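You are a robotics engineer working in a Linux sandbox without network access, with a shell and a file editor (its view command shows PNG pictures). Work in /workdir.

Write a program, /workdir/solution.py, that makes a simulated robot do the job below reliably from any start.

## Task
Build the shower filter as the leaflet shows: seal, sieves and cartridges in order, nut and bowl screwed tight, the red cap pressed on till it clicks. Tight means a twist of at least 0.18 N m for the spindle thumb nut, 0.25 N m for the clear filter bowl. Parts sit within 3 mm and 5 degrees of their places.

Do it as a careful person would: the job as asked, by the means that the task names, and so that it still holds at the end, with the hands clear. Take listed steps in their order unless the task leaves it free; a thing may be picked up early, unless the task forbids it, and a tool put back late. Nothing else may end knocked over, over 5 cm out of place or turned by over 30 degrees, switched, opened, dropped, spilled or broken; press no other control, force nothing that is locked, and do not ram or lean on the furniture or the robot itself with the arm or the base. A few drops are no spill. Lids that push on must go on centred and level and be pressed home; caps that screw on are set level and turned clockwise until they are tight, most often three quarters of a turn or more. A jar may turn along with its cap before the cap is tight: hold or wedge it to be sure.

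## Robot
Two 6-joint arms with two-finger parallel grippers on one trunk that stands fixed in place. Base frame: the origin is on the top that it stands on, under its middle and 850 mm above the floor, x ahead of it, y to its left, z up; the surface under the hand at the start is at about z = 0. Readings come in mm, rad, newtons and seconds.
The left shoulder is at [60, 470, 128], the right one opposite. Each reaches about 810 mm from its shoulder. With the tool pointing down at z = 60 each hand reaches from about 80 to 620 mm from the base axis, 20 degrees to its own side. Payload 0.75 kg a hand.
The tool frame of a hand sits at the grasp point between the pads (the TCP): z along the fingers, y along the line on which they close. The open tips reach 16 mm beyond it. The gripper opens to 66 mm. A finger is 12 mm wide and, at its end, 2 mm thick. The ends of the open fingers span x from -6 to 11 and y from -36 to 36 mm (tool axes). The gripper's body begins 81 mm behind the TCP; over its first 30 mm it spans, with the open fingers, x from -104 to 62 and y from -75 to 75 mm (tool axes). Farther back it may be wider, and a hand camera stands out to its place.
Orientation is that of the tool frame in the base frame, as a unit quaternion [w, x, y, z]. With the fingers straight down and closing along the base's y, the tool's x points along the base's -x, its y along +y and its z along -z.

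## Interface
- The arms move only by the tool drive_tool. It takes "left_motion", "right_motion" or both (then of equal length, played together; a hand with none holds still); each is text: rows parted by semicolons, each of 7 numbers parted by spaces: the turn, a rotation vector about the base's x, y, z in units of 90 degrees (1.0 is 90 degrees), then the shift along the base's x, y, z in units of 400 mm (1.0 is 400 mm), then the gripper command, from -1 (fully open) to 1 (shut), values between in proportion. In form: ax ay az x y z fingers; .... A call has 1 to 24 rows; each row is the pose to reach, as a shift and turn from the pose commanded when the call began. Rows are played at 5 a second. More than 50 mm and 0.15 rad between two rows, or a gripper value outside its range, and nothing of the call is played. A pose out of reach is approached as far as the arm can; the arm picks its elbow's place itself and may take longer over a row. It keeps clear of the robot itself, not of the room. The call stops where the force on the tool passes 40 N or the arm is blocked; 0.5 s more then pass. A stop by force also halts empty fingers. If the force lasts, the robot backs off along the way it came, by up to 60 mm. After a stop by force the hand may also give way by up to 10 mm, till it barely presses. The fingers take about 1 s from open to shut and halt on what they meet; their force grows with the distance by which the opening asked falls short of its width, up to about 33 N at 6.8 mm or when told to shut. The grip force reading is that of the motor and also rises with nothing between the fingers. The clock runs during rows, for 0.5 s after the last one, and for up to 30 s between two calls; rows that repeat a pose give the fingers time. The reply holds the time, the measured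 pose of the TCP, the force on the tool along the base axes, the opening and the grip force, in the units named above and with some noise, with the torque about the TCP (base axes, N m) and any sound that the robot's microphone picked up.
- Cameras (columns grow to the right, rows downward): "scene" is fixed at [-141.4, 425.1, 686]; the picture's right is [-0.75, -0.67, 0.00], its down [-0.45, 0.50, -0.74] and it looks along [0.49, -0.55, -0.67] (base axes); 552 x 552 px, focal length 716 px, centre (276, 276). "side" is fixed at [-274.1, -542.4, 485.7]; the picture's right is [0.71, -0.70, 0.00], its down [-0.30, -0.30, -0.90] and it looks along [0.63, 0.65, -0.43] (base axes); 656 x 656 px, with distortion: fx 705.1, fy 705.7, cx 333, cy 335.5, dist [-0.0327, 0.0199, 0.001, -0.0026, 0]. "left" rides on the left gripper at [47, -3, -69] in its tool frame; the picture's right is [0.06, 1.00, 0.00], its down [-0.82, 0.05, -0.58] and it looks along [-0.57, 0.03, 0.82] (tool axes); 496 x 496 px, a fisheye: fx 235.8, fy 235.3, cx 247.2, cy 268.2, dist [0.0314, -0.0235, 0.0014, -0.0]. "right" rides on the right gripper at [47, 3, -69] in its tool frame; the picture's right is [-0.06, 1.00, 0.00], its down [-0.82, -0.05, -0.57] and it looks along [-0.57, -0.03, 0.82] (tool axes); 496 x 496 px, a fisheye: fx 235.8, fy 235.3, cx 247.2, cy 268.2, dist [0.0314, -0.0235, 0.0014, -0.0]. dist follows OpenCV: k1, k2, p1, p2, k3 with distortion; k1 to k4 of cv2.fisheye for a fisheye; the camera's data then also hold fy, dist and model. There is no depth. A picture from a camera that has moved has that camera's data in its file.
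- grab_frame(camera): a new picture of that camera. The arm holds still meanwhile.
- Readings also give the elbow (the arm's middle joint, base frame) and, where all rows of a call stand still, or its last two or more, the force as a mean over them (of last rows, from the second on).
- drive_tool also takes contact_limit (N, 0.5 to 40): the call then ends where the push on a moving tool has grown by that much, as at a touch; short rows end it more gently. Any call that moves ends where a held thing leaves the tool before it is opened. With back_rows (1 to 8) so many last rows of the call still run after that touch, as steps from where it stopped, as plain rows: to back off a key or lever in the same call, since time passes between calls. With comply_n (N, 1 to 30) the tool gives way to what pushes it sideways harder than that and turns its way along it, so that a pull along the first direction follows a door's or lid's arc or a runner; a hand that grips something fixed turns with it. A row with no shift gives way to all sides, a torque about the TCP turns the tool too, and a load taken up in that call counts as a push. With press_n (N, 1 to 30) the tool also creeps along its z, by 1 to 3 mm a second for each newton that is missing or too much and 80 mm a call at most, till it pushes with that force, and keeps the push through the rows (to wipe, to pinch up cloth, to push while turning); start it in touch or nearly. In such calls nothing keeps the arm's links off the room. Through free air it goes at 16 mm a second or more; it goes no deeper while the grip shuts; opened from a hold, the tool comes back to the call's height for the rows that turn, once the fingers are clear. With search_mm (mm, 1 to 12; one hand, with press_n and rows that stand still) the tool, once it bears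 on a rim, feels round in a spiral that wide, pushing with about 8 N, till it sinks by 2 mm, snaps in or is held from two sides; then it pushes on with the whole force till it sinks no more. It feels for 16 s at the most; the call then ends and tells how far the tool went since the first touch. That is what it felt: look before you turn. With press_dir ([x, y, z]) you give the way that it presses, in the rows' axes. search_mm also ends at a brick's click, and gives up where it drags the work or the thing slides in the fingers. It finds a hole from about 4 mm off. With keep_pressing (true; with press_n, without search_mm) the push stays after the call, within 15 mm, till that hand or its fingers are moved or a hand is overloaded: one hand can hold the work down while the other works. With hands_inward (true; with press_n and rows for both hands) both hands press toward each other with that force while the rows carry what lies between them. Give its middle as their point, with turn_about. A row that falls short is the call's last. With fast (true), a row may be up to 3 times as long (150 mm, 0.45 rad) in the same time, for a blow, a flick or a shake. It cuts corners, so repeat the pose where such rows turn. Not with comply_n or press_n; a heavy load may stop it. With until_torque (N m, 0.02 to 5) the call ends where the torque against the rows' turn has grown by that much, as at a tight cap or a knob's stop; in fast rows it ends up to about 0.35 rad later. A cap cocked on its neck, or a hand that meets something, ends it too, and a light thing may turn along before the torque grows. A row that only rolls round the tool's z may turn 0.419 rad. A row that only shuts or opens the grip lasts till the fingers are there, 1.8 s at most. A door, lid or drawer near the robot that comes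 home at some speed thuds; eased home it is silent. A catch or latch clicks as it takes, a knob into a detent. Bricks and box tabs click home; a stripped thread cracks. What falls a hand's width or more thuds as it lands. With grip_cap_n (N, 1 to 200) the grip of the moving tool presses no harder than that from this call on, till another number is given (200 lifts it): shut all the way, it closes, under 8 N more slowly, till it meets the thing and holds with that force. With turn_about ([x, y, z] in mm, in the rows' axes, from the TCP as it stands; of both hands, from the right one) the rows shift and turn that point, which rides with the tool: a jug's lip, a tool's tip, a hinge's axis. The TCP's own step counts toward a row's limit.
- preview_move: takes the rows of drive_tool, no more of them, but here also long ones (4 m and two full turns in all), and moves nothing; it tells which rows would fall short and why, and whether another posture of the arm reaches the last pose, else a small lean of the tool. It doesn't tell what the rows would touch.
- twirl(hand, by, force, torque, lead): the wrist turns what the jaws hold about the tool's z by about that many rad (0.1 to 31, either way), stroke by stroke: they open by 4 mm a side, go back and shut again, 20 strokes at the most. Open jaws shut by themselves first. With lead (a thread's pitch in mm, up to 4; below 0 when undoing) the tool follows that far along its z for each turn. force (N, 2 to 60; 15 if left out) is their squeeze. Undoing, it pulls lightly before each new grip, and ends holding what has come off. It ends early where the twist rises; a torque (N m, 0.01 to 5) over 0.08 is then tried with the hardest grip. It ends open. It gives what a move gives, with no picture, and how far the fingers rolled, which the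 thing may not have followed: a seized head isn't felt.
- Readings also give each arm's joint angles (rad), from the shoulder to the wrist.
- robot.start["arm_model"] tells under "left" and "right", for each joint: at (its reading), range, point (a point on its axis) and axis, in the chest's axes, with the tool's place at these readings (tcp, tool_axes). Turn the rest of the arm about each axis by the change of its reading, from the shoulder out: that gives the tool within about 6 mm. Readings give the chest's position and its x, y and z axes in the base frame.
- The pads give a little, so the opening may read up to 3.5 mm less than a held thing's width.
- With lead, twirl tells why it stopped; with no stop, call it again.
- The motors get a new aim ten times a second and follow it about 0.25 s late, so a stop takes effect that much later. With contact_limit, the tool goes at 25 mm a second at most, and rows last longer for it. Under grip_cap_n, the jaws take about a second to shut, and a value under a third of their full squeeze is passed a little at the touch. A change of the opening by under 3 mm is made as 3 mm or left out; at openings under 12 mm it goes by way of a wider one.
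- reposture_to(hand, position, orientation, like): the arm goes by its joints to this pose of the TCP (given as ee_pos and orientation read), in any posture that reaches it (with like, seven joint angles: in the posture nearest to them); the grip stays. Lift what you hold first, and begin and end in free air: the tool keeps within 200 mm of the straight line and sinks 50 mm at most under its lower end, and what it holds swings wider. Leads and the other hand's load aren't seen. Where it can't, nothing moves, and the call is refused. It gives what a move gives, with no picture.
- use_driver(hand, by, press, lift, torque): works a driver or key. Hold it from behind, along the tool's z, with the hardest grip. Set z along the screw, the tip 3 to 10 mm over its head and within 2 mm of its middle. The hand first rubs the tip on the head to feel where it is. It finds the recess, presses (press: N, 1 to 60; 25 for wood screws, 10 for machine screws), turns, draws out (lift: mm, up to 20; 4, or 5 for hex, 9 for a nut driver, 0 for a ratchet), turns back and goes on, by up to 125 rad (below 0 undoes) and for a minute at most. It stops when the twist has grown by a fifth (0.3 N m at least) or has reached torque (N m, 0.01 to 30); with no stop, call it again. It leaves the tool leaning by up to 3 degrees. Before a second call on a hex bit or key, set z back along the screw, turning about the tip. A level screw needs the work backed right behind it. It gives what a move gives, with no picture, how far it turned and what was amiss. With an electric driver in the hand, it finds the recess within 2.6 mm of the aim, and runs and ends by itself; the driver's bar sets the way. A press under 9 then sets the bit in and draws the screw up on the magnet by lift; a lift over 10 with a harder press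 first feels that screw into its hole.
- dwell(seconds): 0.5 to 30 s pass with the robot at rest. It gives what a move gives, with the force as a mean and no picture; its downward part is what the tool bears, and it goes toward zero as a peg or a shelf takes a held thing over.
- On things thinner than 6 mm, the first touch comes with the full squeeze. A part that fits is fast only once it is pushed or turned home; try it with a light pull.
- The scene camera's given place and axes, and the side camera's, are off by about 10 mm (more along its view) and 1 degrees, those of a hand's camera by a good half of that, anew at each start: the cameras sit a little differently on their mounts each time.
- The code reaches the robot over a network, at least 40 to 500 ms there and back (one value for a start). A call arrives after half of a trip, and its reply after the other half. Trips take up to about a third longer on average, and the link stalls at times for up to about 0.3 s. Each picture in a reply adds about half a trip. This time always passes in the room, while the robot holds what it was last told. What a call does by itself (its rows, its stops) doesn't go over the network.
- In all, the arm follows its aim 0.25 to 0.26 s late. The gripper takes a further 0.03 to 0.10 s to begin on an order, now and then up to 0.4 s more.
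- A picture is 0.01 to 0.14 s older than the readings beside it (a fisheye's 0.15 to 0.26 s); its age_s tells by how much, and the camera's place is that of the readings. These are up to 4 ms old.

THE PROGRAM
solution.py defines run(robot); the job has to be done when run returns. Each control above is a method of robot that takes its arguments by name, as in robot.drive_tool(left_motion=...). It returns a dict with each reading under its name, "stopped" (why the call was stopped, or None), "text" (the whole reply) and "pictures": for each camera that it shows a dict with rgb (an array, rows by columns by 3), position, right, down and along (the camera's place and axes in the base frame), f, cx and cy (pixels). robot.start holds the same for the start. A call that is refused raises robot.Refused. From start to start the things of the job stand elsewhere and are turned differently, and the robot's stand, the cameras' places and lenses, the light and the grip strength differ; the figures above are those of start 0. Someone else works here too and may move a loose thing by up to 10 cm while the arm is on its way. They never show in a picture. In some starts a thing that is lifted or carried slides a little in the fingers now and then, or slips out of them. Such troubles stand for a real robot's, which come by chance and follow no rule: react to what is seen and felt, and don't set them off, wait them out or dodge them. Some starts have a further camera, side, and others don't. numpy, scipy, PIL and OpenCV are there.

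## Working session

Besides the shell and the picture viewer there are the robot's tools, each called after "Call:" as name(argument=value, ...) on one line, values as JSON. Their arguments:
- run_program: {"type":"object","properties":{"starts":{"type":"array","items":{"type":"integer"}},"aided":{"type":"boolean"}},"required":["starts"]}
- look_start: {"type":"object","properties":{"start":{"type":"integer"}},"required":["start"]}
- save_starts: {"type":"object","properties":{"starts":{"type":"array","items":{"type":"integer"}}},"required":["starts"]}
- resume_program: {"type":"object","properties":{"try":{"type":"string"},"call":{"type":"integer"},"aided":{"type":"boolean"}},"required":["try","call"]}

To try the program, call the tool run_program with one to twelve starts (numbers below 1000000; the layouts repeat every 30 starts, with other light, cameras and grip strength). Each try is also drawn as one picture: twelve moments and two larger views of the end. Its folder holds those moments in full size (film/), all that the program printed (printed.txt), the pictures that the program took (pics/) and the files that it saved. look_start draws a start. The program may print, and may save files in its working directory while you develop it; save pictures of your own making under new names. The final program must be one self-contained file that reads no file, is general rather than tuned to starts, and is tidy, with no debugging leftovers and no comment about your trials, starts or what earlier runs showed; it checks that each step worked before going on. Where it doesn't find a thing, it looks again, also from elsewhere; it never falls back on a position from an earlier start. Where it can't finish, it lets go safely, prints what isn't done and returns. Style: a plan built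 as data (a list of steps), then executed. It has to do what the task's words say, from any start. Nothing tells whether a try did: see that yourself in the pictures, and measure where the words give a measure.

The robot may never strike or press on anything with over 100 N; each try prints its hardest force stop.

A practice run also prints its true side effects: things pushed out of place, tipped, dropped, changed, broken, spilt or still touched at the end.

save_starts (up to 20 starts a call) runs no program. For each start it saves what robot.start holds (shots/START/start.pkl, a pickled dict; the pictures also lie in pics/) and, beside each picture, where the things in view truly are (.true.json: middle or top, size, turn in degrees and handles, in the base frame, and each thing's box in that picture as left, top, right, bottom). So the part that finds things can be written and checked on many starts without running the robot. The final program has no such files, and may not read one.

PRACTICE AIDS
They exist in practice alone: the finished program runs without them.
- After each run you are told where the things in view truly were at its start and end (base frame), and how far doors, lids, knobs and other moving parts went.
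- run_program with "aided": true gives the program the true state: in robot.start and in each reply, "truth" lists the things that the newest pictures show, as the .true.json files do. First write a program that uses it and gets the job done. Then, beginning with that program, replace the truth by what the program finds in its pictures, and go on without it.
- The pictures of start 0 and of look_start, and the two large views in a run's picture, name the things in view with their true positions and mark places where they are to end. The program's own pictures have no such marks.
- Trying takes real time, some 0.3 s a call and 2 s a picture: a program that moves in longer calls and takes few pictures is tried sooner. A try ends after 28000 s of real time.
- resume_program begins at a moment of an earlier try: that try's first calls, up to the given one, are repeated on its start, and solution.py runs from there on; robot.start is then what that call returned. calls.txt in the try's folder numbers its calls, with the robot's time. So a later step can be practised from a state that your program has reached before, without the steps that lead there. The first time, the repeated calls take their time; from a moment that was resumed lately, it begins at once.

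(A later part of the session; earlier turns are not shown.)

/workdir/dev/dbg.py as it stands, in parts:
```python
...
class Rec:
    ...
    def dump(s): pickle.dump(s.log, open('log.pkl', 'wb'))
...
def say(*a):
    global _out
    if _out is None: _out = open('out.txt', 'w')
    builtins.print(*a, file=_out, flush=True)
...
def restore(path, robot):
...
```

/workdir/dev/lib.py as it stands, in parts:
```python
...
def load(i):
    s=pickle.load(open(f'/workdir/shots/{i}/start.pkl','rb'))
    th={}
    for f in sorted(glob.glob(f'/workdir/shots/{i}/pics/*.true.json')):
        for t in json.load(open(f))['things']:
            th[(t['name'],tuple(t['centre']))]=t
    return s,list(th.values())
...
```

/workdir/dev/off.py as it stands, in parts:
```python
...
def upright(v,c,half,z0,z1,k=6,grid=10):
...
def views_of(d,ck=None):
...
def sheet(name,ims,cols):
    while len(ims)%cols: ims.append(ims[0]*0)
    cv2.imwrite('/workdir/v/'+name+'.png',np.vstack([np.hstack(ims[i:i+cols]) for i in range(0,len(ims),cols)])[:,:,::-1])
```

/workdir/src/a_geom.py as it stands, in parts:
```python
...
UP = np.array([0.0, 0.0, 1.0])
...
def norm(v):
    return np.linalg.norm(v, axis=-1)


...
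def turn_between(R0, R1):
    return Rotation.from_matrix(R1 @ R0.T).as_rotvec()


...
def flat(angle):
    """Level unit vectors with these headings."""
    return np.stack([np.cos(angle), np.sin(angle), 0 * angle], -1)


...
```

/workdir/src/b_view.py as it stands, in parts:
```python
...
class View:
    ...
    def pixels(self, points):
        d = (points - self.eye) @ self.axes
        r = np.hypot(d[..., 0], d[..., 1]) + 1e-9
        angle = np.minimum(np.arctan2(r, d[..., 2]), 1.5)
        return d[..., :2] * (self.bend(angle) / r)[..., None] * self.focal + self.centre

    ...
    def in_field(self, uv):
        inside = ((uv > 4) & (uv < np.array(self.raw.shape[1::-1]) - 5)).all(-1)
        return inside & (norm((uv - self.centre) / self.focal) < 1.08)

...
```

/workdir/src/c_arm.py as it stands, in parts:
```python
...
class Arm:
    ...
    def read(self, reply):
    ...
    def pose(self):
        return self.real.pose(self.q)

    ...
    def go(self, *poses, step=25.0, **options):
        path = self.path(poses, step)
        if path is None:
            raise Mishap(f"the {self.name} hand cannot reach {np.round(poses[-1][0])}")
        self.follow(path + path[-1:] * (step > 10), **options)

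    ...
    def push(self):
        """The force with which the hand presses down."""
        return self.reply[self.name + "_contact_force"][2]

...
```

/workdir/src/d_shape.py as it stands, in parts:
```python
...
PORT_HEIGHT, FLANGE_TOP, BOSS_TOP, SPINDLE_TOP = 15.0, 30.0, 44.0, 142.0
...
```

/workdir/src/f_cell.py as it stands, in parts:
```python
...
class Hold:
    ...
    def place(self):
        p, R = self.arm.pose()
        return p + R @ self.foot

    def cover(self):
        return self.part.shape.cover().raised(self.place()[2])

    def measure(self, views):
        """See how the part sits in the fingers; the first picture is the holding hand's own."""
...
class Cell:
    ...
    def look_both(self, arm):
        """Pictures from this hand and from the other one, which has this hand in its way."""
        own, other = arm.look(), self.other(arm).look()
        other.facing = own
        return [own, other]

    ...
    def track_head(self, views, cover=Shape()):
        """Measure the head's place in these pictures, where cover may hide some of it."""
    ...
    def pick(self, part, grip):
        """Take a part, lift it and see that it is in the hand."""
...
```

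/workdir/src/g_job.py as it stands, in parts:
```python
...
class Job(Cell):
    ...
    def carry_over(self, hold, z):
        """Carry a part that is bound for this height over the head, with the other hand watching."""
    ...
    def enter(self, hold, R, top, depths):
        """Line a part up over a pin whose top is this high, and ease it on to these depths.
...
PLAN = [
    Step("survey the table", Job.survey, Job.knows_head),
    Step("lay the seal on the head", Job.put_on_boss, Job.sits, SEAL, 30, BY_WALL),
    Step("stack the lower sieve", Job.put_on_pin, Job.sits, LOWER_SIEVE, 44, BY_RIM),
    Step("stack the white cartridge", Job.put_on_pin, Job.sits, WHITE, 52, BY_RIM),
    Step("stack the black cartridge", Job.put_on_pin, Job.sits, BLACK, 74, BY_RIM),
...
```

```bash
cd /workdir && cat dev/dbg.py dev/off.py dev/ed.py dev/sumry.py; cat mk; ls runs | tail -30; ls dev; ls runs/038_start13
```

```text
import pickle, builtins
class Rec:
    "records all calls for offline replay"
    def __init__(s, robot): s._r = robot; s.start = robot.start; s.Refused = robot.Refused; s.log = [('start', {}, s._strip(robot.start))]; s.notes = []
    def _strip(s, o): return {k: (v if k != 'pictures' else {c: {a: b for a, b in p.items() if a != 'rgb'} for c, p in v.items()}) for k, v in o.items()}
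    def __getattr__(s, name):
        f = getattr(s._r, name)
        def g(**kw):
            o = f(**kw); s.log.append((name, kw, s._strip(o)))
            if o.get('heard'): say('HEARD', len(s.log) - 1, o['heard'])
            if o.get('stopped'): say('STOPPED', len(s.log) - 1, o['stopped'][:150])
            return o
        return g
    def dump(s): pickle.dump(s.log, open('log.pkl', 'wb'))
_out = None
def say(*a):
    global _out
    if _out is None: _out = open('out.txt', 'w')
    builtins.print(*a, file=_out, flush=True)
np.set_printoptions(precision=1, suppress=True, linewidth=200)

class _P(pickle.Pickler):
    def persistent_id(s, o):
        if isinstance(o, Rec): return 'robot'
        if isinstance(o, np.ndarray) and o.size > 200000: return 'big'
    def reducer_override(s, o):
        if isinstance(o, type) and globals().get(o.__name__) is o: return (eval, (o.__name__,))
        return NotImplemented
def checkpoint(obj, robot, name):
    with open('ck_%s.pkl' % name, 'wb') as f: _P(f).dump(obj)
    say('CHECKPOINT', name, len(robot.log) - 1); robot.dump()
def restore(path, robot):
    class U(pickle.Unpickler):
        def persistent_load(s, pid): return robot if pid == 'robot' else None
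        def find_class(s, m, n):
            if n == 'eval': return lambda k: globals()[k]
            return super().find_class(m, n)
    j = U(open(path, 'rb')).load(); by = {p.name: p for p in (*PARTS, HEAD)}
    j.scene.places = {by[p.name]: f for p, f in j.scene.places.items()}; j.scene.fitted = {by[p.name]: z for p, z in j.scene.fitted.items()}; j.tight = {by[p.name] for p in j.tight}
    if j.hold: j.hold.part = by[j.hold.part.name]
    return j

def state(a, tag, p=None):
    say(' ', len(a.robot.log) - 1, a.name[0], tag, a.pose()[0] - (0 if p is None else p), 'F', np.array(a.reply[a.name + '_contact_force']), 'M', np.array(a.reply[a.name + '_moment']) * 100, 'w', a.opening, a.reply[a.name + '_grip_force'], a.reply['stopped'] or '', a.reply.get('heard') or '')
def truth(robot, *names):
    for n, kw, o in robot.log[::-1]:
        if o.get('pictures'):
            for t in o.get('truth', []):
                if any(k in t['name'] for k in names): say('   truth', t['name'], t['centre'], t['foot_top_z'], 'yaw', t['yaw'], 'tilt', t['tilt'], {k: v for k, v in t.items() if k not in ('name', 'centre', 'size', 'foot_top_z', 'yaw', 'tilt', 'box', 'boxes')} or '')
            break
import sys; sys.path.insert(0,'/workdir/dev')
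import lib, glob, pickle, json
from lib import load, mont, save, plot
for f in sorted(glob.glob('/workdir/src/*.py')): exec(compile(open(f).read(),f,'exec'))
np.set_printoptions(precision=2,suppress=True,linewidth=220)
class Fake:
    def __init__(s,start): s.start=start
def overlay(v,W,k=1,col=(255,0,255),im=None,dots=False):
    if im is None: im=cv2.resize(v.raw,None,fx=k,fy=k,interpolation=cv2.INTER_CUBIC)
    for w in W:
        uv=np.round(((v.pixels(w)+0.5)*k-0.5)*16).astype(np.int32)
        if dots:
            for p in uv: cv2.circle(im,tuple(int(x) for x in p),12,col,-1,cv2.LINE_AA,4)
        else: cv2.polylines(im,[uv],False,col,1,cv2.LINE_AA,4)
    return im
def replay(d):
    "returns start, arms, list of (hand, view, index in log), log"
    L=pickle.load(open(d+'/log.pkl','rb')); st=L[0][2]
    for c in st['pictures']: st['pictures'][c]['rgb']=cv2.imread(f'{d}/pics/000_{c}.png')[:,:,::-1].copy()
    fs=iter(sorted((f for f in glob.glob(d+'/pics/*.png') if '/000_' not in f),key=lambda f:int(f.split('/')[-1].split('_')[0])))
    A={h:Arm(Fake(st),h) for h in HANDS}; V=[]
    for h in HANDS: find_mount(A[h].view(st['pictures'][h]))
    for i,(n,kw,o) in enumerate(L[1:],1):
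        if 'left_ee_pos' in o:
            for a in A.values(): a.read(o)
        for c,p in o.get('pictures',{}).items():
            f=next(fs); assert f.endswith(c+'.png'); p['rgb']=cv2.imread(f)[:,:,::-1].copy()
            if c in A: v=A[c].view(p); v.call=i; v.truth=o.get('truth'); V.append(v)
    return st,A,V,L
def survey(d,n=10,upto=None):
    st,A,V,L=replay(d)
    for a in A.values(): a.read(st)
    V0=[A[h].view(st['pictures'][h]) for h in HANDS]
    for v in V0: v.q=v.arm.chain.zero.copy(); v.opening=st[v.arm.name+'_gripper_width']; v.update()
    S=Survey(A.values(),[find_tray(v,v.arm.side) for v in V0]); S.add(V0+V[:n],(30,20,12,6,3,2))
    for v in V[n:upto]: v.update(); S.add([v])
    for v in V: v.update()
    N={t['name']:np.array(t['centre']) for t in st['truth']} if 'truth' in st else None
    tomap=None
    if N:
        a,b=N['cartridge tray'],N['filter parts tray']; c,e=at_height(S.trays[0],6),at_height(S.trays[1],6)
        Rz=turn(UP*(np.arctan2(*(c-e)[1::-1])-np.arctan2(*(a-b)[1::-1]))); tomap=lambda p: Rz@(np.array(p)-(a+b)/2)+(c+e)/2
    return st,A,V,L,S,tomap
def upright(v,c,half,z0,z1,k=6,grid=10):
    "picture on the vertical plane through c facing the camera"
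    n=unit(np.cross(at_height(c,0)-at_height(v.eye,0),UP))
    X,Z=np.meshgrid(np.arange(-half*k,half*k)/k,np.arange(z1*k,z0*k,-1)/k)
    uv=v.pixels(at_height(c,0)+X[...,None]*n+Z[...,None]*UP).astype(np.float32)
    im=cv2.remap(v.raw,uv[...,0],uv[...,1],cv2.INTER_CUBIC)
    def to(P):
        m=np.cross(UP,n); d=P-v.eye; Q=v.eye+d*((at_height(c,0)-v.eye)@m/(d@m))[...,None]
        return np.stack([((Q-at_height(c,0))@n+half)*k,(z1-Q[...,2])*k],-1)
    if grid:
        for z in range(int(np.ceil(z0/grid))*grid,z1,grid):
            y=int((z1-z)*k); im[y-1:y,:12]=(255,0,255); cv2.putText(im,str(z),(14,y+4),0,.4,(255,0,255))
        for x in range(-(half//grid)*grid,half,grid): im[-10:,int((x+half)*k)]=(255,0,255)
    return im,to
def lines(im,to,W,col=(0,255,0)):
    for w in W: cv2.polylines(im,[np.round(to(w)*16).astype(np.int32)],False,col,1,cv2.LINE_AA,4)
    return im
def dims(items,shape,spread=(3,3,.3,1e-4,1e-4,1e-4),w0=2.):
    "items: list of (views, foot, axis); fit the pose of each and every line's radius and height"
    import copy; sh=copy.deepcopy(shape); sh.rims=[list(r) for r in sh.rims]; sh.walls=[list(w) for w in sh.walls]
    nl=len(sh.rims)+len(sh.walls); n=2*nl+6*len(items); x=np.zeros(n)
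    pr=np.diag(np.r_[[w0]*(2*nl),np.tile(np.array(spread,float)**-2,len(items))])
    for reach in (2.5,2,2,1.5,1.5,1.5,1.5):
        H=pr.copy(); b=pr@x; st=[[] for _ in range(nl)]
        for i,(vs,f0,a0) in enumerate(items):
            o=2*nl+6*i; foot=f0+x[o:o+3]; ax=turn(x[o+3:o+6])@a0
            for v in vs:
                P,Tn,shd,ln=sh.outline(foot,ax,v.eye); seen=v.shows(v.pixels(P))
                pl,sc,_=v.edges(P,Tn,reach,lambda a,b: colour_step(a,b,shd[:,None])); m,g=v.misses(P,pl); w=seen*sc**2/(sc**2+400)*cauchy(m,reach/3)/.5
                J=np.zeros((len(P),n)); r=np.arange(len(P)); d=P-foot; J[r,2*ln]=(g*unit(d-np.outer(d@ax,ax))).sum(1); J[r,2*ln+1]=g@ax; J[:,o:o+3]=g; J[:,o+3:o+6]=np.cross(d,g)
                H+=J.T*w@J; b+=J.T@(w*m)
                for k in range(nl): st[k]+=list(((sc>6)&(abs(m)<.8))[seen&(ln==k)])
        d=-np.linalg.solve(H,b); x+=d
        for k,r in enumerate(sh.rims): r[0]+=d[2*k]; r[1]+=d[2*k+1]
        for k,r in enumerate(sh.walls,len(sh.rims)): r[0]+=d[2*k]
    print(' rims',[(round(float(r[0]),1),round(float(r[1]),1)) for r in sh.rims],'walls',[round(float(w[0]),1) for w in sh.walls],'agree',[round(float(np.mean(s)),2) if s else None for s in st])
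    return sh,x[2*nl:].reshape(-1,6)
def dots(im,to,v,shape,f,ax,col=(0,255,0)):
    P=shape.outline(f,ax,v.eye)[0]
    for p in to(P[v.shows(v.pixels(P))]): cv2.circle(im,tuple(np.round(p).astype(int).tolist()),1,col,-1)
    return im
_d=open('/workdir/dev/dbg.py').read(); exec(_d); 
def say(*a): pass
np.set_printoptions(precision=2,suppress=True,linewidth=220)
def views_of(d,ck=None):
    "views of a (resumed) run with the calibration of a checkpoint"
    L=pickle.load(open(d+'/log.pkl','rb')); j=restore(ck or d+'/ck_cal.pkl',None); A={a.name:a for a in j.arms}; V=[]
    fs=sorted(glob.glob(d+'/pics/*.png'),key=lambda f:int(f.split('/')[-1].split('_')[0])); n=sum(len(o.get('pictures',{})) for _,_,o in L[1:]); fs=iter(fs[len(fs)-n:])
    for i,(n,kw,o) in enumerate(L[1:],1):
        if 'left_ee_pos' in o:
            for a in A.values(): a.read(o)
        for c,p in o.get('pictures',{}).items():
            f=next(fs); assert f.endswith(c+'.png'); p['rgb']=cv2.imread(f)[:,:,::-1].copy()
            if c in A: v=A[c].view(p); v.call=i; v.truth=o.get('truth'); v.file=f.split('/')[-1]; V.append(v)
    return j,V,L
def crop(v,items,half=80,k=4,at=None):
    "items: (shape, foot, axis); enlarged crop with the outlines' points"
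    P=np.vstack([s.outline(f,a,v.eye)[0] for s,f,a in items]); uv=v.pixels(P); c=(uv.min(0)+uv.max(0))/2 if at is None else v.pixels(at)
    im=cv2.warpAffine(v.raw,np.array([[k,0,(half-c[0])*k],[0,k,(half-c[1])*k]],float),(2*half*k,2*half*k),flags=cv2.INTER_CUBIC)
    for p,ok in zip((uv-c+half)*k,v.shows(uv)): cv2.circle(im,tuple(np.round(p).astype(int).tolist()),1,(0,255,0) if ok else (255,0,0),-1)
    cv2.putText(im,getattr(v,'file',''),(4,14),0,.45,(255,255,0)); return im
def sheet(name,ims,cols):
    while len(ims)%cols: ims.append(ims[0]*0)
    cv2.imwrite('/workdir/v/'+name+'.png',np.vstack([np.hstack(ims[i:i+cols]) for i in range(0,len(ims),cols)])[:,:,::-1])
def sub(f,a,b,n=1):
    f='/workdir/src/'+{'a':'a_geom','b':'b_view','c':'c_arm','d':'d_shape','e':'e_scene','f':'f_cell','g':'g_job'}[f]+'.py'
    s=open(f).read(); assert s.count(a)>=1,(f,a); assert n==0 or s.count(a)==1,('several',f,a); open(f,'w').write(s.replace(a,b))
def between(f,a,b,new):
    f='/workdir/src/'+{'a':'a_geom','b':'b_view','c':'c_arm','d':'d_shape','e':'e_scene','f':'f_cell','g':'g_job'}[f]+'.py'
    s=open(f).read(); i=s.index(a); k=s.index(b,i) if b else len(s); open(f,'w').write(s[:i]+new+s[k:])
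import sys,re,pickle,numpy as np
for d in sys.argv[1:]:
    T=open(d+'/out.txt').read().split('\n'); print('==',d,open(d+'/printed.txt').read().strip().split('\n')[-1][:60])
    n=0; ent=[]; sits=[]; hand=[]; head=[]; tw=[]
    for l in T:
        if l.startswith('STEP'):
            if n: ent.append(n)
            n=0; step=l
        if ' depth 1 ' in l: n+=1
        if l.startswith('  sits'): sits.append(re.search(r'57\.\d\] ([\d.]+)',l).group(1))
        if l.startswith('   in hand'): hand.append(float(l.split()[-2]))
        if l.startswith('   head ['): head.append(float(l.split()[-1]))
        if l.startswith('  twists'): tw.append(l.split('[')[1].split(']')[0].split(', ')[-3:])
        if l.startswith(('MISHAP','HEARD','   head went')) and 'snap' not in l: print('   ',step[5:],'|',l[:130])
    print('    enter',ent,'sits',' '.join(sits),'| hand min %.2f head min %.2f'%(min(hand or [0]),min(head or [0])),tw)
#!/bin/bash
cd /workdir; cat src/*.py dev/dbg.py "$@" > solution.py; python3 -m py_compile solution.py
022_start3
023_start3
024_start3
025_start3
026_start3
027_start3
028_start3
029_start3
030_start3
031_start3
032_start3
033_start3
034_start3
035_start0
035_start10
035_start9
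036_start0
036_start11
036_start16
036_start5
036_start7
036_start9
037_start16
037_start7
038_start12
038_start13
038_start14
038_start16
038_start39
038_start7
ba0.py
ba1.py
base.py
clear.py
dbg.py
e1.py
e10.py
e11.py
e12.py
e13.py
e14.py
e15.py
e16.py
e17.py
e18.py
e19.py
e2.py
e20.py
e21.py
e22.py
e23.py
e3.py
e4.py
e40.py
e5.py
e6.py
e7.py
e8.py
e9.py
ed.py
fing.py
fit0.py
kin.py
lib.py
mp.py
off.py
old_shape.txt
pairs.py
reach.py
reach2.py
stops.py
sumry.py
t1.py
t2.py
t3.py
t4.py
t5.py
t6.py
terms.py
track.py
x0.py
x1.py
calls.txt
ck_cal.pkl
ck_s10.pkl
ck_s11.pkl
ck_s12.pkl
ck_s13.pkl
ck_s2.pkl
ck_s3.pkl
ck_s4.pkl
ck_s5.pkl
ck_s6.pkl
ck_s7.pkl
ck_s8.pkl
ck_s9.pkl
film
film.png
log.pkl
out.txt
pics
printed.txt
solution.py
```

```bash
cd /workdir && grep -n -B14 -A6 "met something" runs/038_start13/out.txt | head -150
```

```text
79-   find lower sieve 0.8 [334.9 189.9   4. ] 2
80-  close up lower sieve [334.6 190.2   4. ] [-0.3  0.3  0. ] 0.85
81-  115 l down [0.4 0.4 0.2] F [0.3 0.4 1.9] M [-1.  9. -6.] w 48.0 0.1  
82-  117 l shut [ 0.6 -0.   0.7] F [-1.   0.5 -0.4] M [ 5. -8.  3.] w 32.8 10.6  
83-   in hand [ 7.3 -0.3 17.4] change [-2.1 -0.3 -0.8] [ 0.1  0.5 -0.1] 0.86 32.8
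84-  swing 1.1102230246251565e-16
85-   in hand [ 7.  -0.1 18.2] change [-0.3  0.2  0.8] [ 0.2 -1.  -0.1] 0.82 32.8
86-   head [273.1 -64.3  -0.4] moved [ 0.1 -0.3 -0.4] 0.58
87-   in hand [ 6.8 -0.1 18.7] change [-0.2  0.   0.4] [ 0.2 -0.3 -0.1] 0.83 32.8
88-   head [273.1 -64.   -0.2] moved [-0.   0.3 -0.2] 0.58
89-  off [-0.4 -0.3 -0.6] tilt [-0.3 -0.  57.3]
90-  137 l depth 1 [0.1 0.2 0. ] F [ 0.3 -2.   1.9] M [15.  5.  0.] w 32.8 10.4  
91-  138 l depth 4 [ 0.3 -0.2  1.3] F [ 0.  -0.4  2.1] M [11.  9.  1.] w 32.8 9.8  
92-  139 l depth 7 [ 0.2 -0.5  2.1] F [0.4 0.3 1.6] M [14.  7. -4.] w 32.8 10.5  
93:MISHAP the left hand has met something
94-STEP stack the lower sieve 1
95-   head [273.  -64.3  -0.1] moved [-0.  -0.3 -0.1] 0.44
96-  sits lower sieve [-1.1 -1.3 -2.9] [ 2.1  0.4 57.3] 0.37 [np.float64(0.89), np.float64(0.32)]
97-   truth filter head [277.0, -64.0, 71.0] [0.0, 142.0] yaw -88.0 tilt 0 
98-   truth sieve disc [337.0, 191.0, 8.0] [4.0, 12.0] yaw -85.0 tilt 0 
99-   truth sieve disc [337.0, 130.0, 8.0] [4.0, 12.0] yaw -90.0 tilt 0 
--
141-   head [272.6 -63.3   0.3] moved [-0.2  0.   0.3] 0.63
142-  off [ 1.1 -1.2 -1.4] tilt [-0.2  0.4 57.3]
143-   in hand [ 9.6 -0.  16.1] change [ 1.3 -0.1 -1.6] [-0.6  0.2  0.4] 0.74 35.1
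144-   head [272.6 -63.3   0.4] moved [0.  0.  0.4] 0.62
145-  off [-1.   2.1 -0.2] tilt [ 0.7 -0.7 57.3]
146-   in hand [ 8.7  0.3 17.4] change [-0.9  0.3  1.3] [ 0.4 -0.5 -0.3] 0.77 35.1
147-   head [272.7 -63.3   0.3] moved [0.1 0.1 0.3] 0.62
148-  off [ 0.7 -1.2 -0.7] tilt [-0.6  0.2 57.3]
149-   in hand [ 9.4  0.1 16.5] change [ 0.7 -0.2 -0.9] [-0.3  0.2  0.2] 0.81 35.1
150-   head [272.7 -63.3   0.3] moved [0.  0.  0.3] 0.62
151-  off [-0.9  1.1 -0.1] tilt [ 0.2 -0.3 57.3]
152-  272 l depth 1 [ 0.1  0.3 -0.8] F [-1.3  0.2  1. ] M [ 9.  1. -5.] w 35.1 12.3  
153-  273 l depth 4 [ 0.5 -0.2  0.2] F [ 0.3 -0.2  1.6] M [11.  2.  3.] w 35.1 12.2  
154-  274 l depth 7 [ 0.2 -0.3  0.4] F [ 1.1 -0.3  2. ] M [11.  8. -2.] w 35.1 12.2  
155:MISHAP the left hand has met something
156-STEP stack the white cartridge 1
157-   head [273.2 -64.2   0.2] moved [ 0.4 -0.9  0.2] 0.5
158-  sits white cartridge [-0.   0.2 -0.3] [-0.1 -0.  57.3] 0.41 [np.float64(0.0), np.float64(0.0)]
159-   truth filter head [277.0, -64.0, 71.0] [0.0, 142.0] yaw -88.0 tilt 0 
160-   truth white floss cartridge [266.0, 98.0, 15.0] [4.0, 26.0] yaw -88.0 tilt 0 
161-   find white cartridge 0.56 [263.1  99.    4. ] 4
--
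183-  355 l depth 1 [ 0.2 -0.3  2.8] F [0.6 0.1 1.7] M [11.  5. -2.] w 34.8 12.8  
184-  356 l depth 4 [ 0.7 -1.1  4.5] F [ 0.6 -0.7  7.9] M [15. 11. -1.] w 34.8 12.6  
185-   in hand [ 8.1  0.3 17.5] change [-1.4  0.4  1.6] [-3.1  0.1  2.6] 0.62 34.8
186-   head [273.2 -64.    0.3] moved [0.1 0.  0.3] 0.65
187-  off [ 0.7 -1.6 -0.9] tilt [ 1.5 -3.9 57.1]
188-   in hand [ 8.6 -0.1 16.9] change [ 0.5 -0.4 -0.7] [-0.4  0.2  0.3] 0.63 34.8
189-   head [273.1 -64.1   0.2] moved [-0.1 -0.1  0.2] 0.61
190-  off [-1.1  0.7 -0.5] tilt [ 0.4 -0.6 57.3]
191-   in hand [ 8.9 -0.2 16.4] change [ 0.3 -0.1 -0.5] [-0.   0.2  0. ] 0.64 34.8
192-   head [273.  -64.1   0.2] moved [-0.1 -0.   0.2] 0.62
193-  off [-0.1  0.3 -0. ] tilt [-0.1  0.1 57.3]
194-  380 l depth 1 [ 0.2 -0.1  1.6] F [ 0.7 -0.5  1.2] M [12.  9.  0.] w 34.8 12.0  
195-  381 l depth 4 [ 0.3 -0.1  1.3] F [ 0.5 -0.4  2.8] M [10.  6. -1.] w 34.8 12.8  
196-  382 l depth 7 [0.  0.2 1.3] F [-0.1 -0.9  1.1] M [10.  6.  1.] w 34.8 12.2  
197:MISHAP the left hand has met something
198-STEP stack the white cartridge 2
199-   head [272.9 -64.6   0.6] moved [-0.1 -0.5  0.6] 0.49
200-  sits white cartridge [-0.1 -1.1 -0.2] [ 0.3  0.6 57.3] 0.39 [np.float64(0.0), np.float64(0.0)]
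201-   truth filter head [277.0, -65.0, 71.0] [0.0, 142.0] yaw -88.0 tilt 0 
202-   truth white floss cartridge [267.0, 100.0, 15.0] [4.0, 26.0] yaw -84.0 tilt 0 
203-   find white cartridge 0.51 [264.9 100.3   4. ] 4
--
259-   find orange cartridge 0.54 [261.8 160.9   4. ] 3
260-  close up orange cartridge [262.5 160.6   4. ] [ 0.6 -0.3  0. ] 0.53
261-  526 l down [ 0.1 -0.8  0.3] F [ 0.2 -1.6  1.8] M [12. -5.  4.] w 47.2 0.1  
262-  528 l shut [-0.5 -2.3  0.8] F [0.  1.2 1.3] M [ 1. -6. -2.] w 35.0 12.9  
263-   in hand [ 9.6 -0.1 16.8] change [-0.5 -0.1 -1. ] [-0.7  0.3  0.5] 0.91 35.0
264-  swing 1.1102230246251565e-16
265-   in hand [ 9.6  0.1 16.9] change [-0.   0.1  0.1] [-0.2 -0.3  0.1] 0.8 35.0
266-   head [272.6 -63.8   0.4] moved [-0.2  0.1  0.4] 0.53
267-   in hand [ 9.7 -0.1 16.9] change [ 0.1 -0.1  0. ] [-0.2  0.2  0.1] 0.75 35.0
268-   head [272.6 -63.8   0.3] moved [0.1 0.1 0.3] 0.53
269-  off [-0.2  0.2 -1.1] tilt [ 0.4 -0.2 57.3]
270-  548 l depth 1 [ 0.2 -0.   2.2] F [ 0.4 -0.8  2.4] M [ 9.  4. -1.] w 35.0 12.9  
271-  549 l depth 4 [-0.1  0.3  2.5] F [ 0.3 -0.4  1.7] M [5. 4. 2.] w 35.0 12.1  
272-  550 l depth 7 [ 0.3 -0.2  3.5] F [0.  0.5 2.3] M [17.  5.  2.] w 35.0 12.8  
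273:MISHAP the left hand has met something
274-STEP stack the orange cartridge 1
275-   head [273.1 -64.7   0.2] moved [ 0.5 -0.9  0.2] 0.47
276-  sits orange cartridge [ 0.2  0.4 -0.9] [-0.4 -1.  57.3] 0.35 [np.float64(0.0), np.float64(0.0)]
277-   truth filter head [276.0, -64.0, 71.0] [0.0, 142.0] yaw -88.0 tilt 0 
278-   truth orange bead cartridge [266.0, 159.0, 15.0] [4.0, 26.0] yaw -92.0 tilt 0 
279-   find upper sieve 0.9 [334.7 130.    4. ] 2
280-   find orange cartridge 0.56 [263.1 159.7   4. ] 3
281-  close up orange cartridge [263.4 159.6   4. ] [ 0.3 -0.1  0. ] 0.55
282-  585 l down [ 0.7 -1.3  0.4] F [-0.5 -0.5  2.5] M [ 7. -4.  9.] w 47.8 0.2  
283-  587 l shut [ 1.4 -3.2  1.9] F [-0.1 -0.3  0.1] M [ 5. -6.  4.] w 34.8 12.8  
284-   in hand [ 9.5 -0.1 16.5] change [-3.1 -0.1 -0.9] [-0.3  0.3  0.2] 0.89 34.8
285-  swing 1.1102230246251565e-16
286-   in hand [ 9.5 -0.  16.5] change [ 0.   0.1 -0. ] [ 0.  -0.3 -0. ] 0.82 34.8
287-   head [273.  -64.4   0.4] moved [-0.1  0.2  0.4] 0.53
288-   in hand [ 9.5 -0.1 16.7] change [-0.  -0.1  0.2] [-0.5  0.1  0.3] 0.79 34.8
289-   head [273.  -64.4   0.6] moved [-0.   0.1  0.6] 0.53
290-  off [-0.3  0.1 -1.4] tilt [ 0.4 -0.8 57.3]
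291-  606 l depth 1 [0.2 0.3 1.2] F [ 0.  -0.7  2.5] M [13.  7.  2.] w 34.8 12.1  
292-  607 l depth 4 [-0.3 -0.1  2.4] F [ 0.6 -0.8  1.5] M [12.  7. -2.] w 34.8 13.3  
293-  608 l depth 7 [-0.1  0.   2.6] F [-0.2 -0.7  1.5] M [9. 4. 1.] w 34.8 12.6  
294:MISHAP the left hand has met something
295-STEP stack the orange cartridge 2
296-   head [273.1 -64.8   0.4] moved [ 0.1 -0.4  0.4] 0.48
297-  sits orange cartridge [ 0.3 -0.3 -0.8] [-1.  -1.  57.3] 0.37 [np.float64(0.0), np.float64(0.0)]
298-   truth filter head [277.0, -65.0, 71.0] [0.0, 142.0] yaw -88.0 tilt 0 
299-   truth orange bead cartridge [264.0, 159.0, 15.0] [4.0, 26.0] yaw -93.0 tilt 0 
300-   find upper sieve 0.9 [334.9 130.5   4. ] 2
301-   find orange cartridge 0.51 [261.4 159.5   4. ] 3
302-  close up orange cartridge [261.5 159.4   4. ] [ 0.1 -0.   0. ] 0.55
303-  643 l down [ 0.3 -0.3  0.8] F [-1.3 -0.1  1.7] M [ 8. -3. 11.] w 47.3 0.0  
304-  645 l shut [ 0.  -0.4  1.1] F [-0.9  0.4  0.1] M [ 2. -4.  0.] w 33.3 10.2  
305-   in hand [ 8.6 -0.1 17.6] change [-1.  -0.1 -0.9] [-0.7  0.4  0.5] 0.92 33.3
306-  swing 1.1102230246251565e-16
307-   in hand [ 8.5  0.1 17.8] change [-0.   0.1  0.2] [-0.1 -0.5  0. ] 0.79 33.3
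308-   head [273.2 -65.    0.2] moved [ 0.  -0.1  0.2] 0.53
309-   in hand [ 8.5 -0.  17.9] change [-0.  -0.1  0.1] [ 0.   0.3 -0. ] 0.81 33.3
310-   head [273.2 -64.8   0.3] moved [0.1 0.2 0.3] 0.53
311-  off [ 0.3 -0.2  0.2] tilt [ 0.2  0.2 57.3]
312-  666 l depth 1 [0.  0.6 0.4] F [ 0.5 -0.9  1.2] M [6. 4. 0.] w 33.3 9.9  
313-  667 l depth 4 [-0.2  0.5  2.1] F [ 0.2 -0.7  2.5] M [13.  3.  3.] w 33.3 9.5  
314-  668 l depth 7 [-0.4 -0.3  1.8] F [0.3 1.3 2.2] M [13.  3. -1.] w 33.3 10.0  
315:MISHAP the left hand has met something
316-STEP stack the orange cartridge 3
317-   head [273.3 -65.3   0.2] moved [ 0.  -0.5  0.2] 0.48
318-  sits orange cartridge [-0.4  0.2 -0.8] [-0.1 -0.9 57.3] 0.38 [np.float64(0.0), np.float64(0.0)]
319-   truth filter head [277.0, -65.0, 71.0] [0.0, 142.0] yaw -88.0 tilt 0 
320-   truth orange bead cartridge [264.0, 158.0, 15.0] [4.0, 26.0] yaw -90.0 tilt 0 
321-   find upper sieve 0.91 [334.7 129.7   4. ] 2
322-   find orange cartridge 0.56 [260.4 158.4   4. ] 3
323-  close up orange cartridge [260.5 158.6   4. ] [0.1 0.1 0. ] 0.57
324-  702 l down [ 0.9 -0.1  0.8] F [ 0.8 -0.1  1.6] M [ 7. -3. 11.] w 48.2 0.1  
325-  704 l shut [ 1.  -0.3  0.9] F [ 0.3 -0.1  0.4] M [ 3. -3.  6.] w 32.8 10.2  
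326-   in hand [ 9.1 -0.1 17.2] change [-1.  -0.1 -0.7] [-0.8  0.3  0.5] 0.92 32.8
327-  swing 1.1102230246251565e-16
328-   in hand [ 9.2  0.  17.3] change [0.  0.1 0. ] [-0.  -0.4  0. ] 0.79 32.8
329-   head [273.2 -65.    0.5] moved [-0.   0.3  0.5] 0.52
330-   in hand [ 9.2 -0.2 17.4] change [ 0.  -0.2  0.2] [-0.2  0.4  0.1] 0.81 32.8
331-   head [273.3 -65.2   0.5] moved [ 0.  -0.2  0.5] 0.53
332-  off [-0.4  0.4 -1.6] tilt [ 0.4 -0.5 57.3]
333-  721 l depth 1 [ 0.3 -0.3  1.7] F [-1.3  0.4  5.5] M [17.  6. -2.] w 32.8 9.9  
334-  722 l depth 4 [0.2 0.9 0.7] F [0.4 0.3 2. ] M [10.  8.  4.] w 32.8 9.5  
335-  723 l depth 7 [-0.4  0.6  0.7] F [ 0.5 -1.8  2.3] M [14.  5. -2.] w 32.8 10.1  
336:MISHAP the left hand has met something
337-STEP stack the orange cartridge 4
338-   head [273.7 -66.1   0.2] moved [ 0.4 -0.9  0.2] 0.49
339-  sits orange cartridge [ 0.4  0.3 -0.7] [-0.2 -0.5 57.3] 0.38 [np.float64(0.0), np.float64(0.0)]
340-   truth filter head [277.0, -66.0, 71.0] [0.0, 142.0] yaw -88.0 tilt 0 
341-   truth orange bead cartridge [265.0, 156.0, 15.0] [4.0, 26.0] yaw -90.0 tilt 0 
342-   find upper sieve 0.89 [334.4 129.9   4. ] 2
```

```bash
cd /workdir/dev && cat > low.py <<'E'
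from off import *
for d in sys.argv[1:]:
    d='/workdir/runs/'+d
    L=pickle.load(open(d+'/log.pkl','rb')); j=restore(d+'/ck_cal.pkl',None); a=j.left
    T=open(d+'/out.txt').read().split('\n')
    for k,l in enumerate(T):
        if l.startswith('STEP'): step=l
        if ' l depth 7 ' in l:
            i=int(l.split()[0]); print(d[-12:],step, 'FAIL' if T[k+1].startswith('MISHAP') else '')
            a.read(L[i][2]); p0,R0=a.pose()
            for m in range(i,i+5):
                n,kw,o=L[m]
                if n!='drive_tool' or 'left_motion' not in kw: break
                a.read(o); p,R=a.pose()
                last=np.array(kw['left_motion'].split(';')[-1].split(),float)
                print('    ',m,p-p0,'z %.1f'%p[2],'cmd',last[3:6]*400,'rot',turn_between(R0,R)*57.3,'F',np.array(o['left_contact_force']),'M',np.array(o['left_moment'])*100,o['left_gripper_width'])
E
python3 low.py 038_start13 | head -120
```

```text
/038_start13 STEP stack the lower sieve 0 FAIL
     139 [0. 0. 0.] z 156.3 cmd [ 0.06  0.01 -3.  ] rot [0. 0. 0.] F [0.4 0.3 1.6] M [14.  7. -4.] 32.8
     140 [  0.89  -1.5  -12.64] z 143.7 cmd [  0.77   0.25 -19.47] rot [-1.06 -0.32  0.08] F [0.4 0.2 9.4] M [13.  1. -1.] 33.1
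/038_start13 STEP stack the lower sieve 1 
     198 [0. 0. 0.] z 156.6 cmd [-1.28 -0.53 -3.  ] rot [0. 0. 0.] F [ 0.9 -0.4  1.9] M [12.  5.  1.] 32.8
     199 [  0.21  -0.19 -19.5 ] z 137.1 cmd [  1.67   0.58 -20.13] rot [-0.08  0.03 -0.04] F [-0.2 -0.1  1.3] M [8. 3. 0.] 32.8
     200 [  0.91  -0.02 -41.39] z 115.2 cmd [  0.53   0.13 -22.03] rot [-0.13 -0.13  0.23] F [ 0.2 -1.3  1.8] M [7. 9. 0.] 32.8
     201 [  0.72  -0.41 -62.55] z 94.1 cmd [  0.02  -0.03 -21.79] rot [-0.07 -0.14  0.23] F [-0.2 -0.2  1.8] M [9. 5. 2.] 32.8
     202 [  0.47  -0.15 -84.18] z 72.4 cmd [  1.63   0.78 -21.85] rot [-0.27 -0.08  0.13] F [ 0.1 -0.6  1.6] M [-2. -5. -1.] 32.8
/038_start13 STEP stack the white cartridge 0 FAIL
     274 [0. 0. 0.] z 154.3 cmd [-1.55 -0.64 -3.  ] rot [0. 0. 0.] F [ 1.1 -0.3  2. ] M [11.  8. -2.] 35.1
     275 [ 0.95 -2.34 -8.22] z 146.1 cmd [  1.55   0.55 -18.67] rot [-0.97 -0.34  0.05] F [-1.2  0.7 11. ] M [16.  5. -5.] 35.1
/038_start13 STEP stack the white cartridge 1 FAIL
     382 [0. 0. 0.] z 154.4 cmd [ 0.06  0.01 -3.  ] rot [0. 0. 0.] F [-0.1 -0.9  1.1] M [10.  6.  1.] 34.8
     383 [ 0.81 -2.17 -9.03] z 145.3 cmd [  0.54   0.16 -18.05] rot [-1.04 -0.36  0.01] F [0.2 2.1 7.7] M [18.  5. -3.] 34.8
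/038_start13 STEP stack the white cartridge 2 
     444 [0. 0. 0.] z 154.9 cmd [ 0.05  0.01 -3.  ] rot [0. 0. 0.] F [ 0.2 -1.5  1.7] M [11.  5. -1.] 34.6
     445 [ -0.05  -0.47 -18.79] z 136.1 cmd [  0.13  -0.01 -18.79] rot [0.11 0.16 0.04] F [ 0.1 -0.7  2.4] M [12.  2.  0.] 34.6
     446 [ -0.13  -0.84 -36.6 ] z 118.3 cmd [  0.41   0.38 -19.2 ] rot [ 0.    0.08 -0.17] F [ 0.6 -0.9  1.4] M [13.  4. -1.] 34.6
     447 [  0.22  -0.37 -55.37] z 99.5 cmd [  0.17   0.44 -19.7 ] rot [-0.19 -0.18  0.18] F [ 1.2 -2.2  2.6] M [10.  8.  1.] 34.6
     448 [  0.03  -0.26 -75.07] z 79.8 cmd [  1.07   0.68 -19.82] rot [-0.15 -0.08  0.18] F [ 1.1 -3.6  2.4] M [ 6.  4. -1.] 34.6
/038_start13 STEP stack the black cartridge 0 
     502 [0. 0. 0.] z 158.2 cmd [ 0.06 -0.01 -3.01] rot [0. 0. 0.] F [-0.3 -0.3  2.2] M [11.  5.  0.] 34.2
     503 [  0.08  -0.23 -15.29] z 142.9 cmd [  0.3   -0.06 -15.12] rot [0.03 0.11 0.06] F [0.  0.  1.9] M [ 9.  2. -3.] 34.2
     504 [ -0.31   0.16 -36.18] z 122.0 cmd [  0.34   0.05 -21.15] rot [0.07 0.14 0.02] F [ 0.  -0.4  1.1] M [10.  3.  2.] 34.1
     505 [  0.21  -0.55 -56.76] z 101.4 cmd [  0.56  -0.03 -20.59] rot [ 0.25 -0.06 -0.13] F [ 1.7 -0.7  1.3] M [10.  6.  0.] 34.1
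     506 [  0.12  -0.7  -62.96] z 95.2 cmd [-0.14  0.15 -6.14] rot [ 0.27 -0.05 -0.15] F [ 0.7 -0.3  1.9] M [10.  7. -3.] 34.1
/038_start13 STEP stack the orange cartridge 0 FAIL
     550 [0. 0. 0.] z 157.9 cmd [-0.06 -0.06 -3.  ] rot [0. 0. 0.] F [0.  0.5 2.3] M [17.  5.  2.] 35.0
     551 [ -0.    -1.14 -10.7 ] z 147.2 cmd [  0.29  -0.03 -14.25] rot [-0.42 -0.24 -0.1 ] F [0.6 0.3 7.2] M [23.  6.  3.] 35.0
/038_start13 STEP stack the orange cartridge 1 FAIL
     608 [0. 0. 0.] z 156.7 cmd [ 2.76  1.1  -2.99] rot [0. 0. 0.] F [-0.2 -0.7  1.5] M [9. 4. 1.] 34.8
     609 [  0.78  -1.65 -10.12] z 146.6 cmd [ -0.93  -0.46 -14.71] rot [-0.75 -0.17  0.09] F [-0.2 -0.5  9.9] M [19.  3.  6.] 34.8
/038_start13 STEP stack the orange cartridge 2 FAIL
     668 [0. 0. 0.] z 156.2 cmd [ 1.55  0.61 -3.  ] rot [0. 0. 0.] F [0.3 1.3 2.2] M [13.  3. -1.] 33.3
     669 [ 1.16 -1.47 -9.62] z 146.6 cmd [  0.67   0.19 -15.15] rot [-0.8  -0.6  -0.17] F [-0.4  1.5  9.4] M [17.  0. -1.] 32.8
/038_start13 STEP stack the orange cartridge 3 FAIL
     723 [0. 0. 0.] z 155.2 cmd [-0.6  -0.25 -2.99] rot [0. 0. 0.] F [ 0.5 -1.8  2.3] M [14.  5. -2.] 32.8
     724 [ 1.72 -1.57 -8.5 ] z 146.7 cmd [  1.49   0.59 -15.7 ] rot [-0.73 -0.43  0.37] F [ 0.4  0.6 10.2] M [11.  8. -1.] 32.8
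/038_start13 STEP stack the orange cartridge 4 
     798 [0. 0. 0.] z 158.4 cmd [ 0.06 -0.01 -3.  ] rot [0. 0. 0.] F [-0.5  0.3  2. ] M [15.  7. -2.] 32.8
     799 [ -0.5   -0.13 -12.41] z 146.0 cmd [ -0.16  -0.23 -13.64] rot [-0.09  0.22  0.05] F [0.2 1.1 3.9] M [18.  2. -1.] 32.8
     800 [  1.08  -3.61 -15.89] z 142.6 cmd [  0.78   0.24 -20.77] rot [-2.04 -0.62 -0.16] F [-1.   0.4 13.4] M [11. -3.  0.] 33.1
/038_start13 STEP stack the orange cartridge 5 
     861 [0. 0. 0.] z 157.8 cmd [ 0.06  0.   -3.  ] rot [0. 0. 0.] F [-0.3 -0.1  2.2] M [ 9.  4. -1.] 33.3
     862 [  0.11   0.26 -14.3 ] z 143.5 cmd [  0.7    0.17 -14.38] rot [0.07 0.1  0.1 ] F [-0.2  0.2  1.6] M [12.  2. -2.] 33.1
     863 [  0.06   0.38 -33.48] z 124.3 cmd [  0.28   0.13 -18.99] rot [ 0.26  0.06 -0.04] F [-0.3 -0.4  2.3] M [10.  4. -2.] 33.1
     864 [ -0.04   0.81 -39.89] z 117.9 cmd [ 0.08  0.07 -6.22] rot [0.18 0.1  0.05] F [ 0.1 -0.7  2.1] M [12. -1. -1.] 33.1
     865 [ -0.16   0.4  -39.91] z 117.9 cmd [ 0.65 -0.46  9.9 ] rot [ 0.02  0.2  -0.08] F [ 0.9 -3.3  0. ] M [ 7. -1. -2.] 33.1
/038_start13 STEP stack the upper sieve 0 
     906 [0. 0. 0.] z 153.8 cmd [ 0.05  0.01 -3.  ] rot [0. 0. 0.] F [-0.1  0.2  0.9] M [ 8.  8. -2.] 32.8
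     907 [ 0.27 -0.19 -8.21] z 145.6 cmd [  1.19   0.46 -10.  ] rot [-0.1   0.07  0.08] F [-0.3 -0.8  1.9] M [8. 3. 0.] 32.8
     908 [  0.19  -0.05 -14.7 ] z 139.1 cmd [-0.97 -0.3  -5.8 ] rot [-0.09  0.07  0.09] F [ 1.2 -0.7  2.8] M [12.  2. -1.] 32.8
     909 [ -0.53  -0.35 -14.82] z 139.0 cmd [ 1.26 -0.14 10.52] rot [-0.24  0.31  0.15] F [ 0.6 -1.  -0.4] M [10.  6. -1.] 32.8
     910 [ -0.23  -0.27 -14.82] z 139.0 cmd [0. 0. 0.] rot [-0.22  0.13  0.03] F [ 0.2 -0.3 -0.4] M [-1.  3.  4.] 47.8
```

```bash
cd /workdir/dev && cat > sp.py <<'E'
from off import *
j,V,L=views_of('/workdir/runs/038_start13')
h=j.scene.head
ims=[]
for v in V:
    if v.call<135 and norm(v.eye-h-UP*130)<150 and v.in_field(v.pixels(h+UP*130)):
        ims.append(upright(v,h,20,95,165,k=8)[0]); cv2.putText(ims[-1],v.file,(4,14),0,.45,(255,255,0)); print(v.file,v.eye-h)
sheet('sp',ims[:10],5)
E
python3 sp.py; cd ..; grep -h " z 1[0-9][0-9] " runs/03[3-7]*/out.txt | awk -F'F \\[' '{split($2,a,"]"); n=split(a[1],b," "); if (b[n]>5) print}' | head -40
```

```text
083_right.png [-61.47 -63.88 191.57]
093_right.png [-62.05 -64.33 185.88]
104_right.png [-62.77 -65.53  88.1 ]
112_right.png [-61.88 -64.23  90.88]
149_left.png [-31.77  74.16 202.9 ]
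161_left.png [-31.27  74.1  194.79]
  64 r z 154 [0.4 0.7 3.7] F [-0.1  0.1  8.5] M [-14.  10. -13.] w 17.3 13.1 
  67 r z 152 [1.  0.8 5.9] F [-1.3 -1.3  6.4] M [-10.   7.  -6.] w 17.3 14.1 
  70 r z 150 [1.2 1.7 7.6] F [-1.9  0.2  9.5] M [-12.   0.  -5.] w 17.3 13.3 
  73 r z 148 [1.3 1.6 8.4] F [-0.9 -2.2 10.5] M [-9.  2. -3.] w 17.3 14.2 
  76 r z 146 [1.  1.3 8. ] F [-1.2 -2.1 10.9] M [4. 0. 5.] w 17.3 13.4 
  79 r z 144 [1.1 1.6 9.6] F [-0.2 -1.9 11.7] M [-3.  1. -1.] w 17.3 13.5 
  82 r z 142 [ 1.4  1.4 10.7] F [-0.7 -1.6 11.9] M [1. 5. 4.] w 17.3 13.5 
  85 r z 140 [ 1.4  2.  11.9] F [-1.3 -2.3 12.3] M [-5.  9. -3.] w 17.3 13.9 
  127 l z 115 [ 0.7 -1.7 12. ] F [-0.6  1.2  9.5] M [15.  2.  2.] w 35.5 10.1  
  367 l z 125 [-0.1 -1.1  1.8] F [-0.4  0.   5.6] M [9. 6. 2.] w 35.3 9.3  
```

View /workdir/v/sp.png

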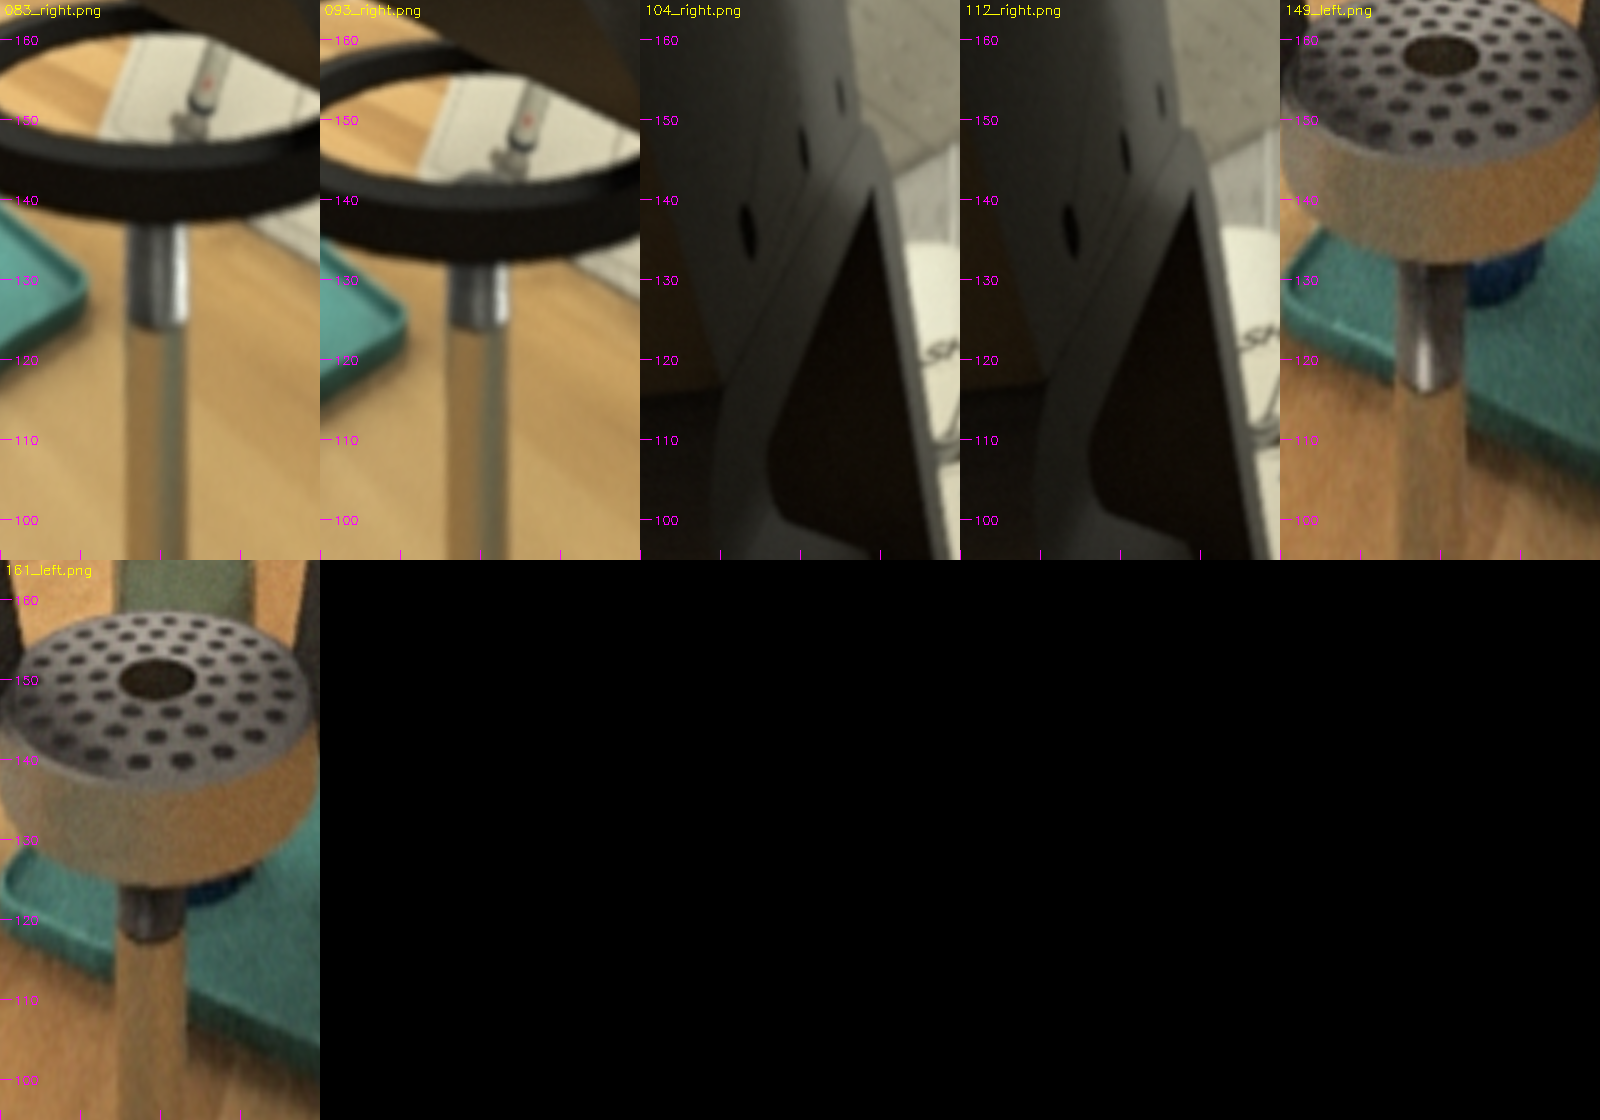

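```bash
cd /workdir && grep CHECKPOINT runs/038_start13/out.txt | head -4; cat dev/e40.py | head -30; cat > dev/e41.py <<'E'

def run(robot):
    robot = Rec(robot)
    job = restore('/workdir/runs/038_start13/ck_s2.pkl', robot)
    for a in job.arms: a.read(robot.start)
    step = PLAN[2]
    hold = job.pick(step.part, step.way); arm = hold.arm
    p, R = job.enter(hold, job.carry_over(hold, step.height), SPINDLE_TOP, (1, 4, 7))
    for attempt in range(40):
        aside = flat(2.4 * attempt) * 0.4 * np.sqrt(attempt % 20)
        arm.go((p + aside + UP * 135, R), step=3, free=False)
        arm.go((p + aside + UP * 129, R), step=2, free=False)
        before = arm.pose()[0] - p
        arm.go((p + aside + UP * 119, R), step=2, free=False)
        after = arm.pose()[0] - p
        say(attempt, 'aside', aside[:2], 'before', before, 'after', after, 'push', arm.push(), 'CAUGHT' if after[2] > 123.5 else '')
        if attempt % 10 == 9:
            arm.go((p + UP * 135, R), step=3, free=False)
            views = job.look_both(arm); hold.measure(views); job.track_head(views, hold.cover()); say('off', hold.place() - job.scene.head)
    robot.dump()
E
./mk dev/e41.py
```

```text
CHECKPOINT cal 46
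CHECKPOINT s2 104
CHECKPOINT s3 211
CHECKPOINT s4 457
def run(robot):
    T={t['name']:t for t in robot.start['truth']}; arm=Arm(robot,'right'); foot=at_height(T['seal ring']['centre'],11); first=True
    for left in (25,-25):
        g=replace(BY_WALL,offset=(2,left,-1)); out=[]
        for sw in np.arange(-2.1,1.9,.3):
            R=attitude(arm.radial(foot)-.5+sw,g.lean); p=foot-R@g.foot()
            path=arm.path([(at_height(p,190),R),(p,R)],60)
            if path is None: out.append('%.1f:--'%sw); continue
            p0,R0=arm.chain.pose(arm.aim); rows=[]
            for P,Q in ((at_height(p,190),R),(p+UP*60,R),(p,R)): rows.append([*turn_between(R0,Q)/(np.pi/2),*(P-p0)/400,0])
            o=robot.preview_move(right_motion='; '.join(' '.join('%.5f'%v for v in r) for r in rows))
            bad='short' in o['text']
            if first or (bad and not any('X' in x for x in out)): print({k:v for k,v in o.items() if k!='text'},o['text'][:400]); first=False
            out.append('%.1f:%s%.1f'%(sw,'X' if bad else 'ok',min(q[4] for q in path)))
        print(left,' '.join(out))
```

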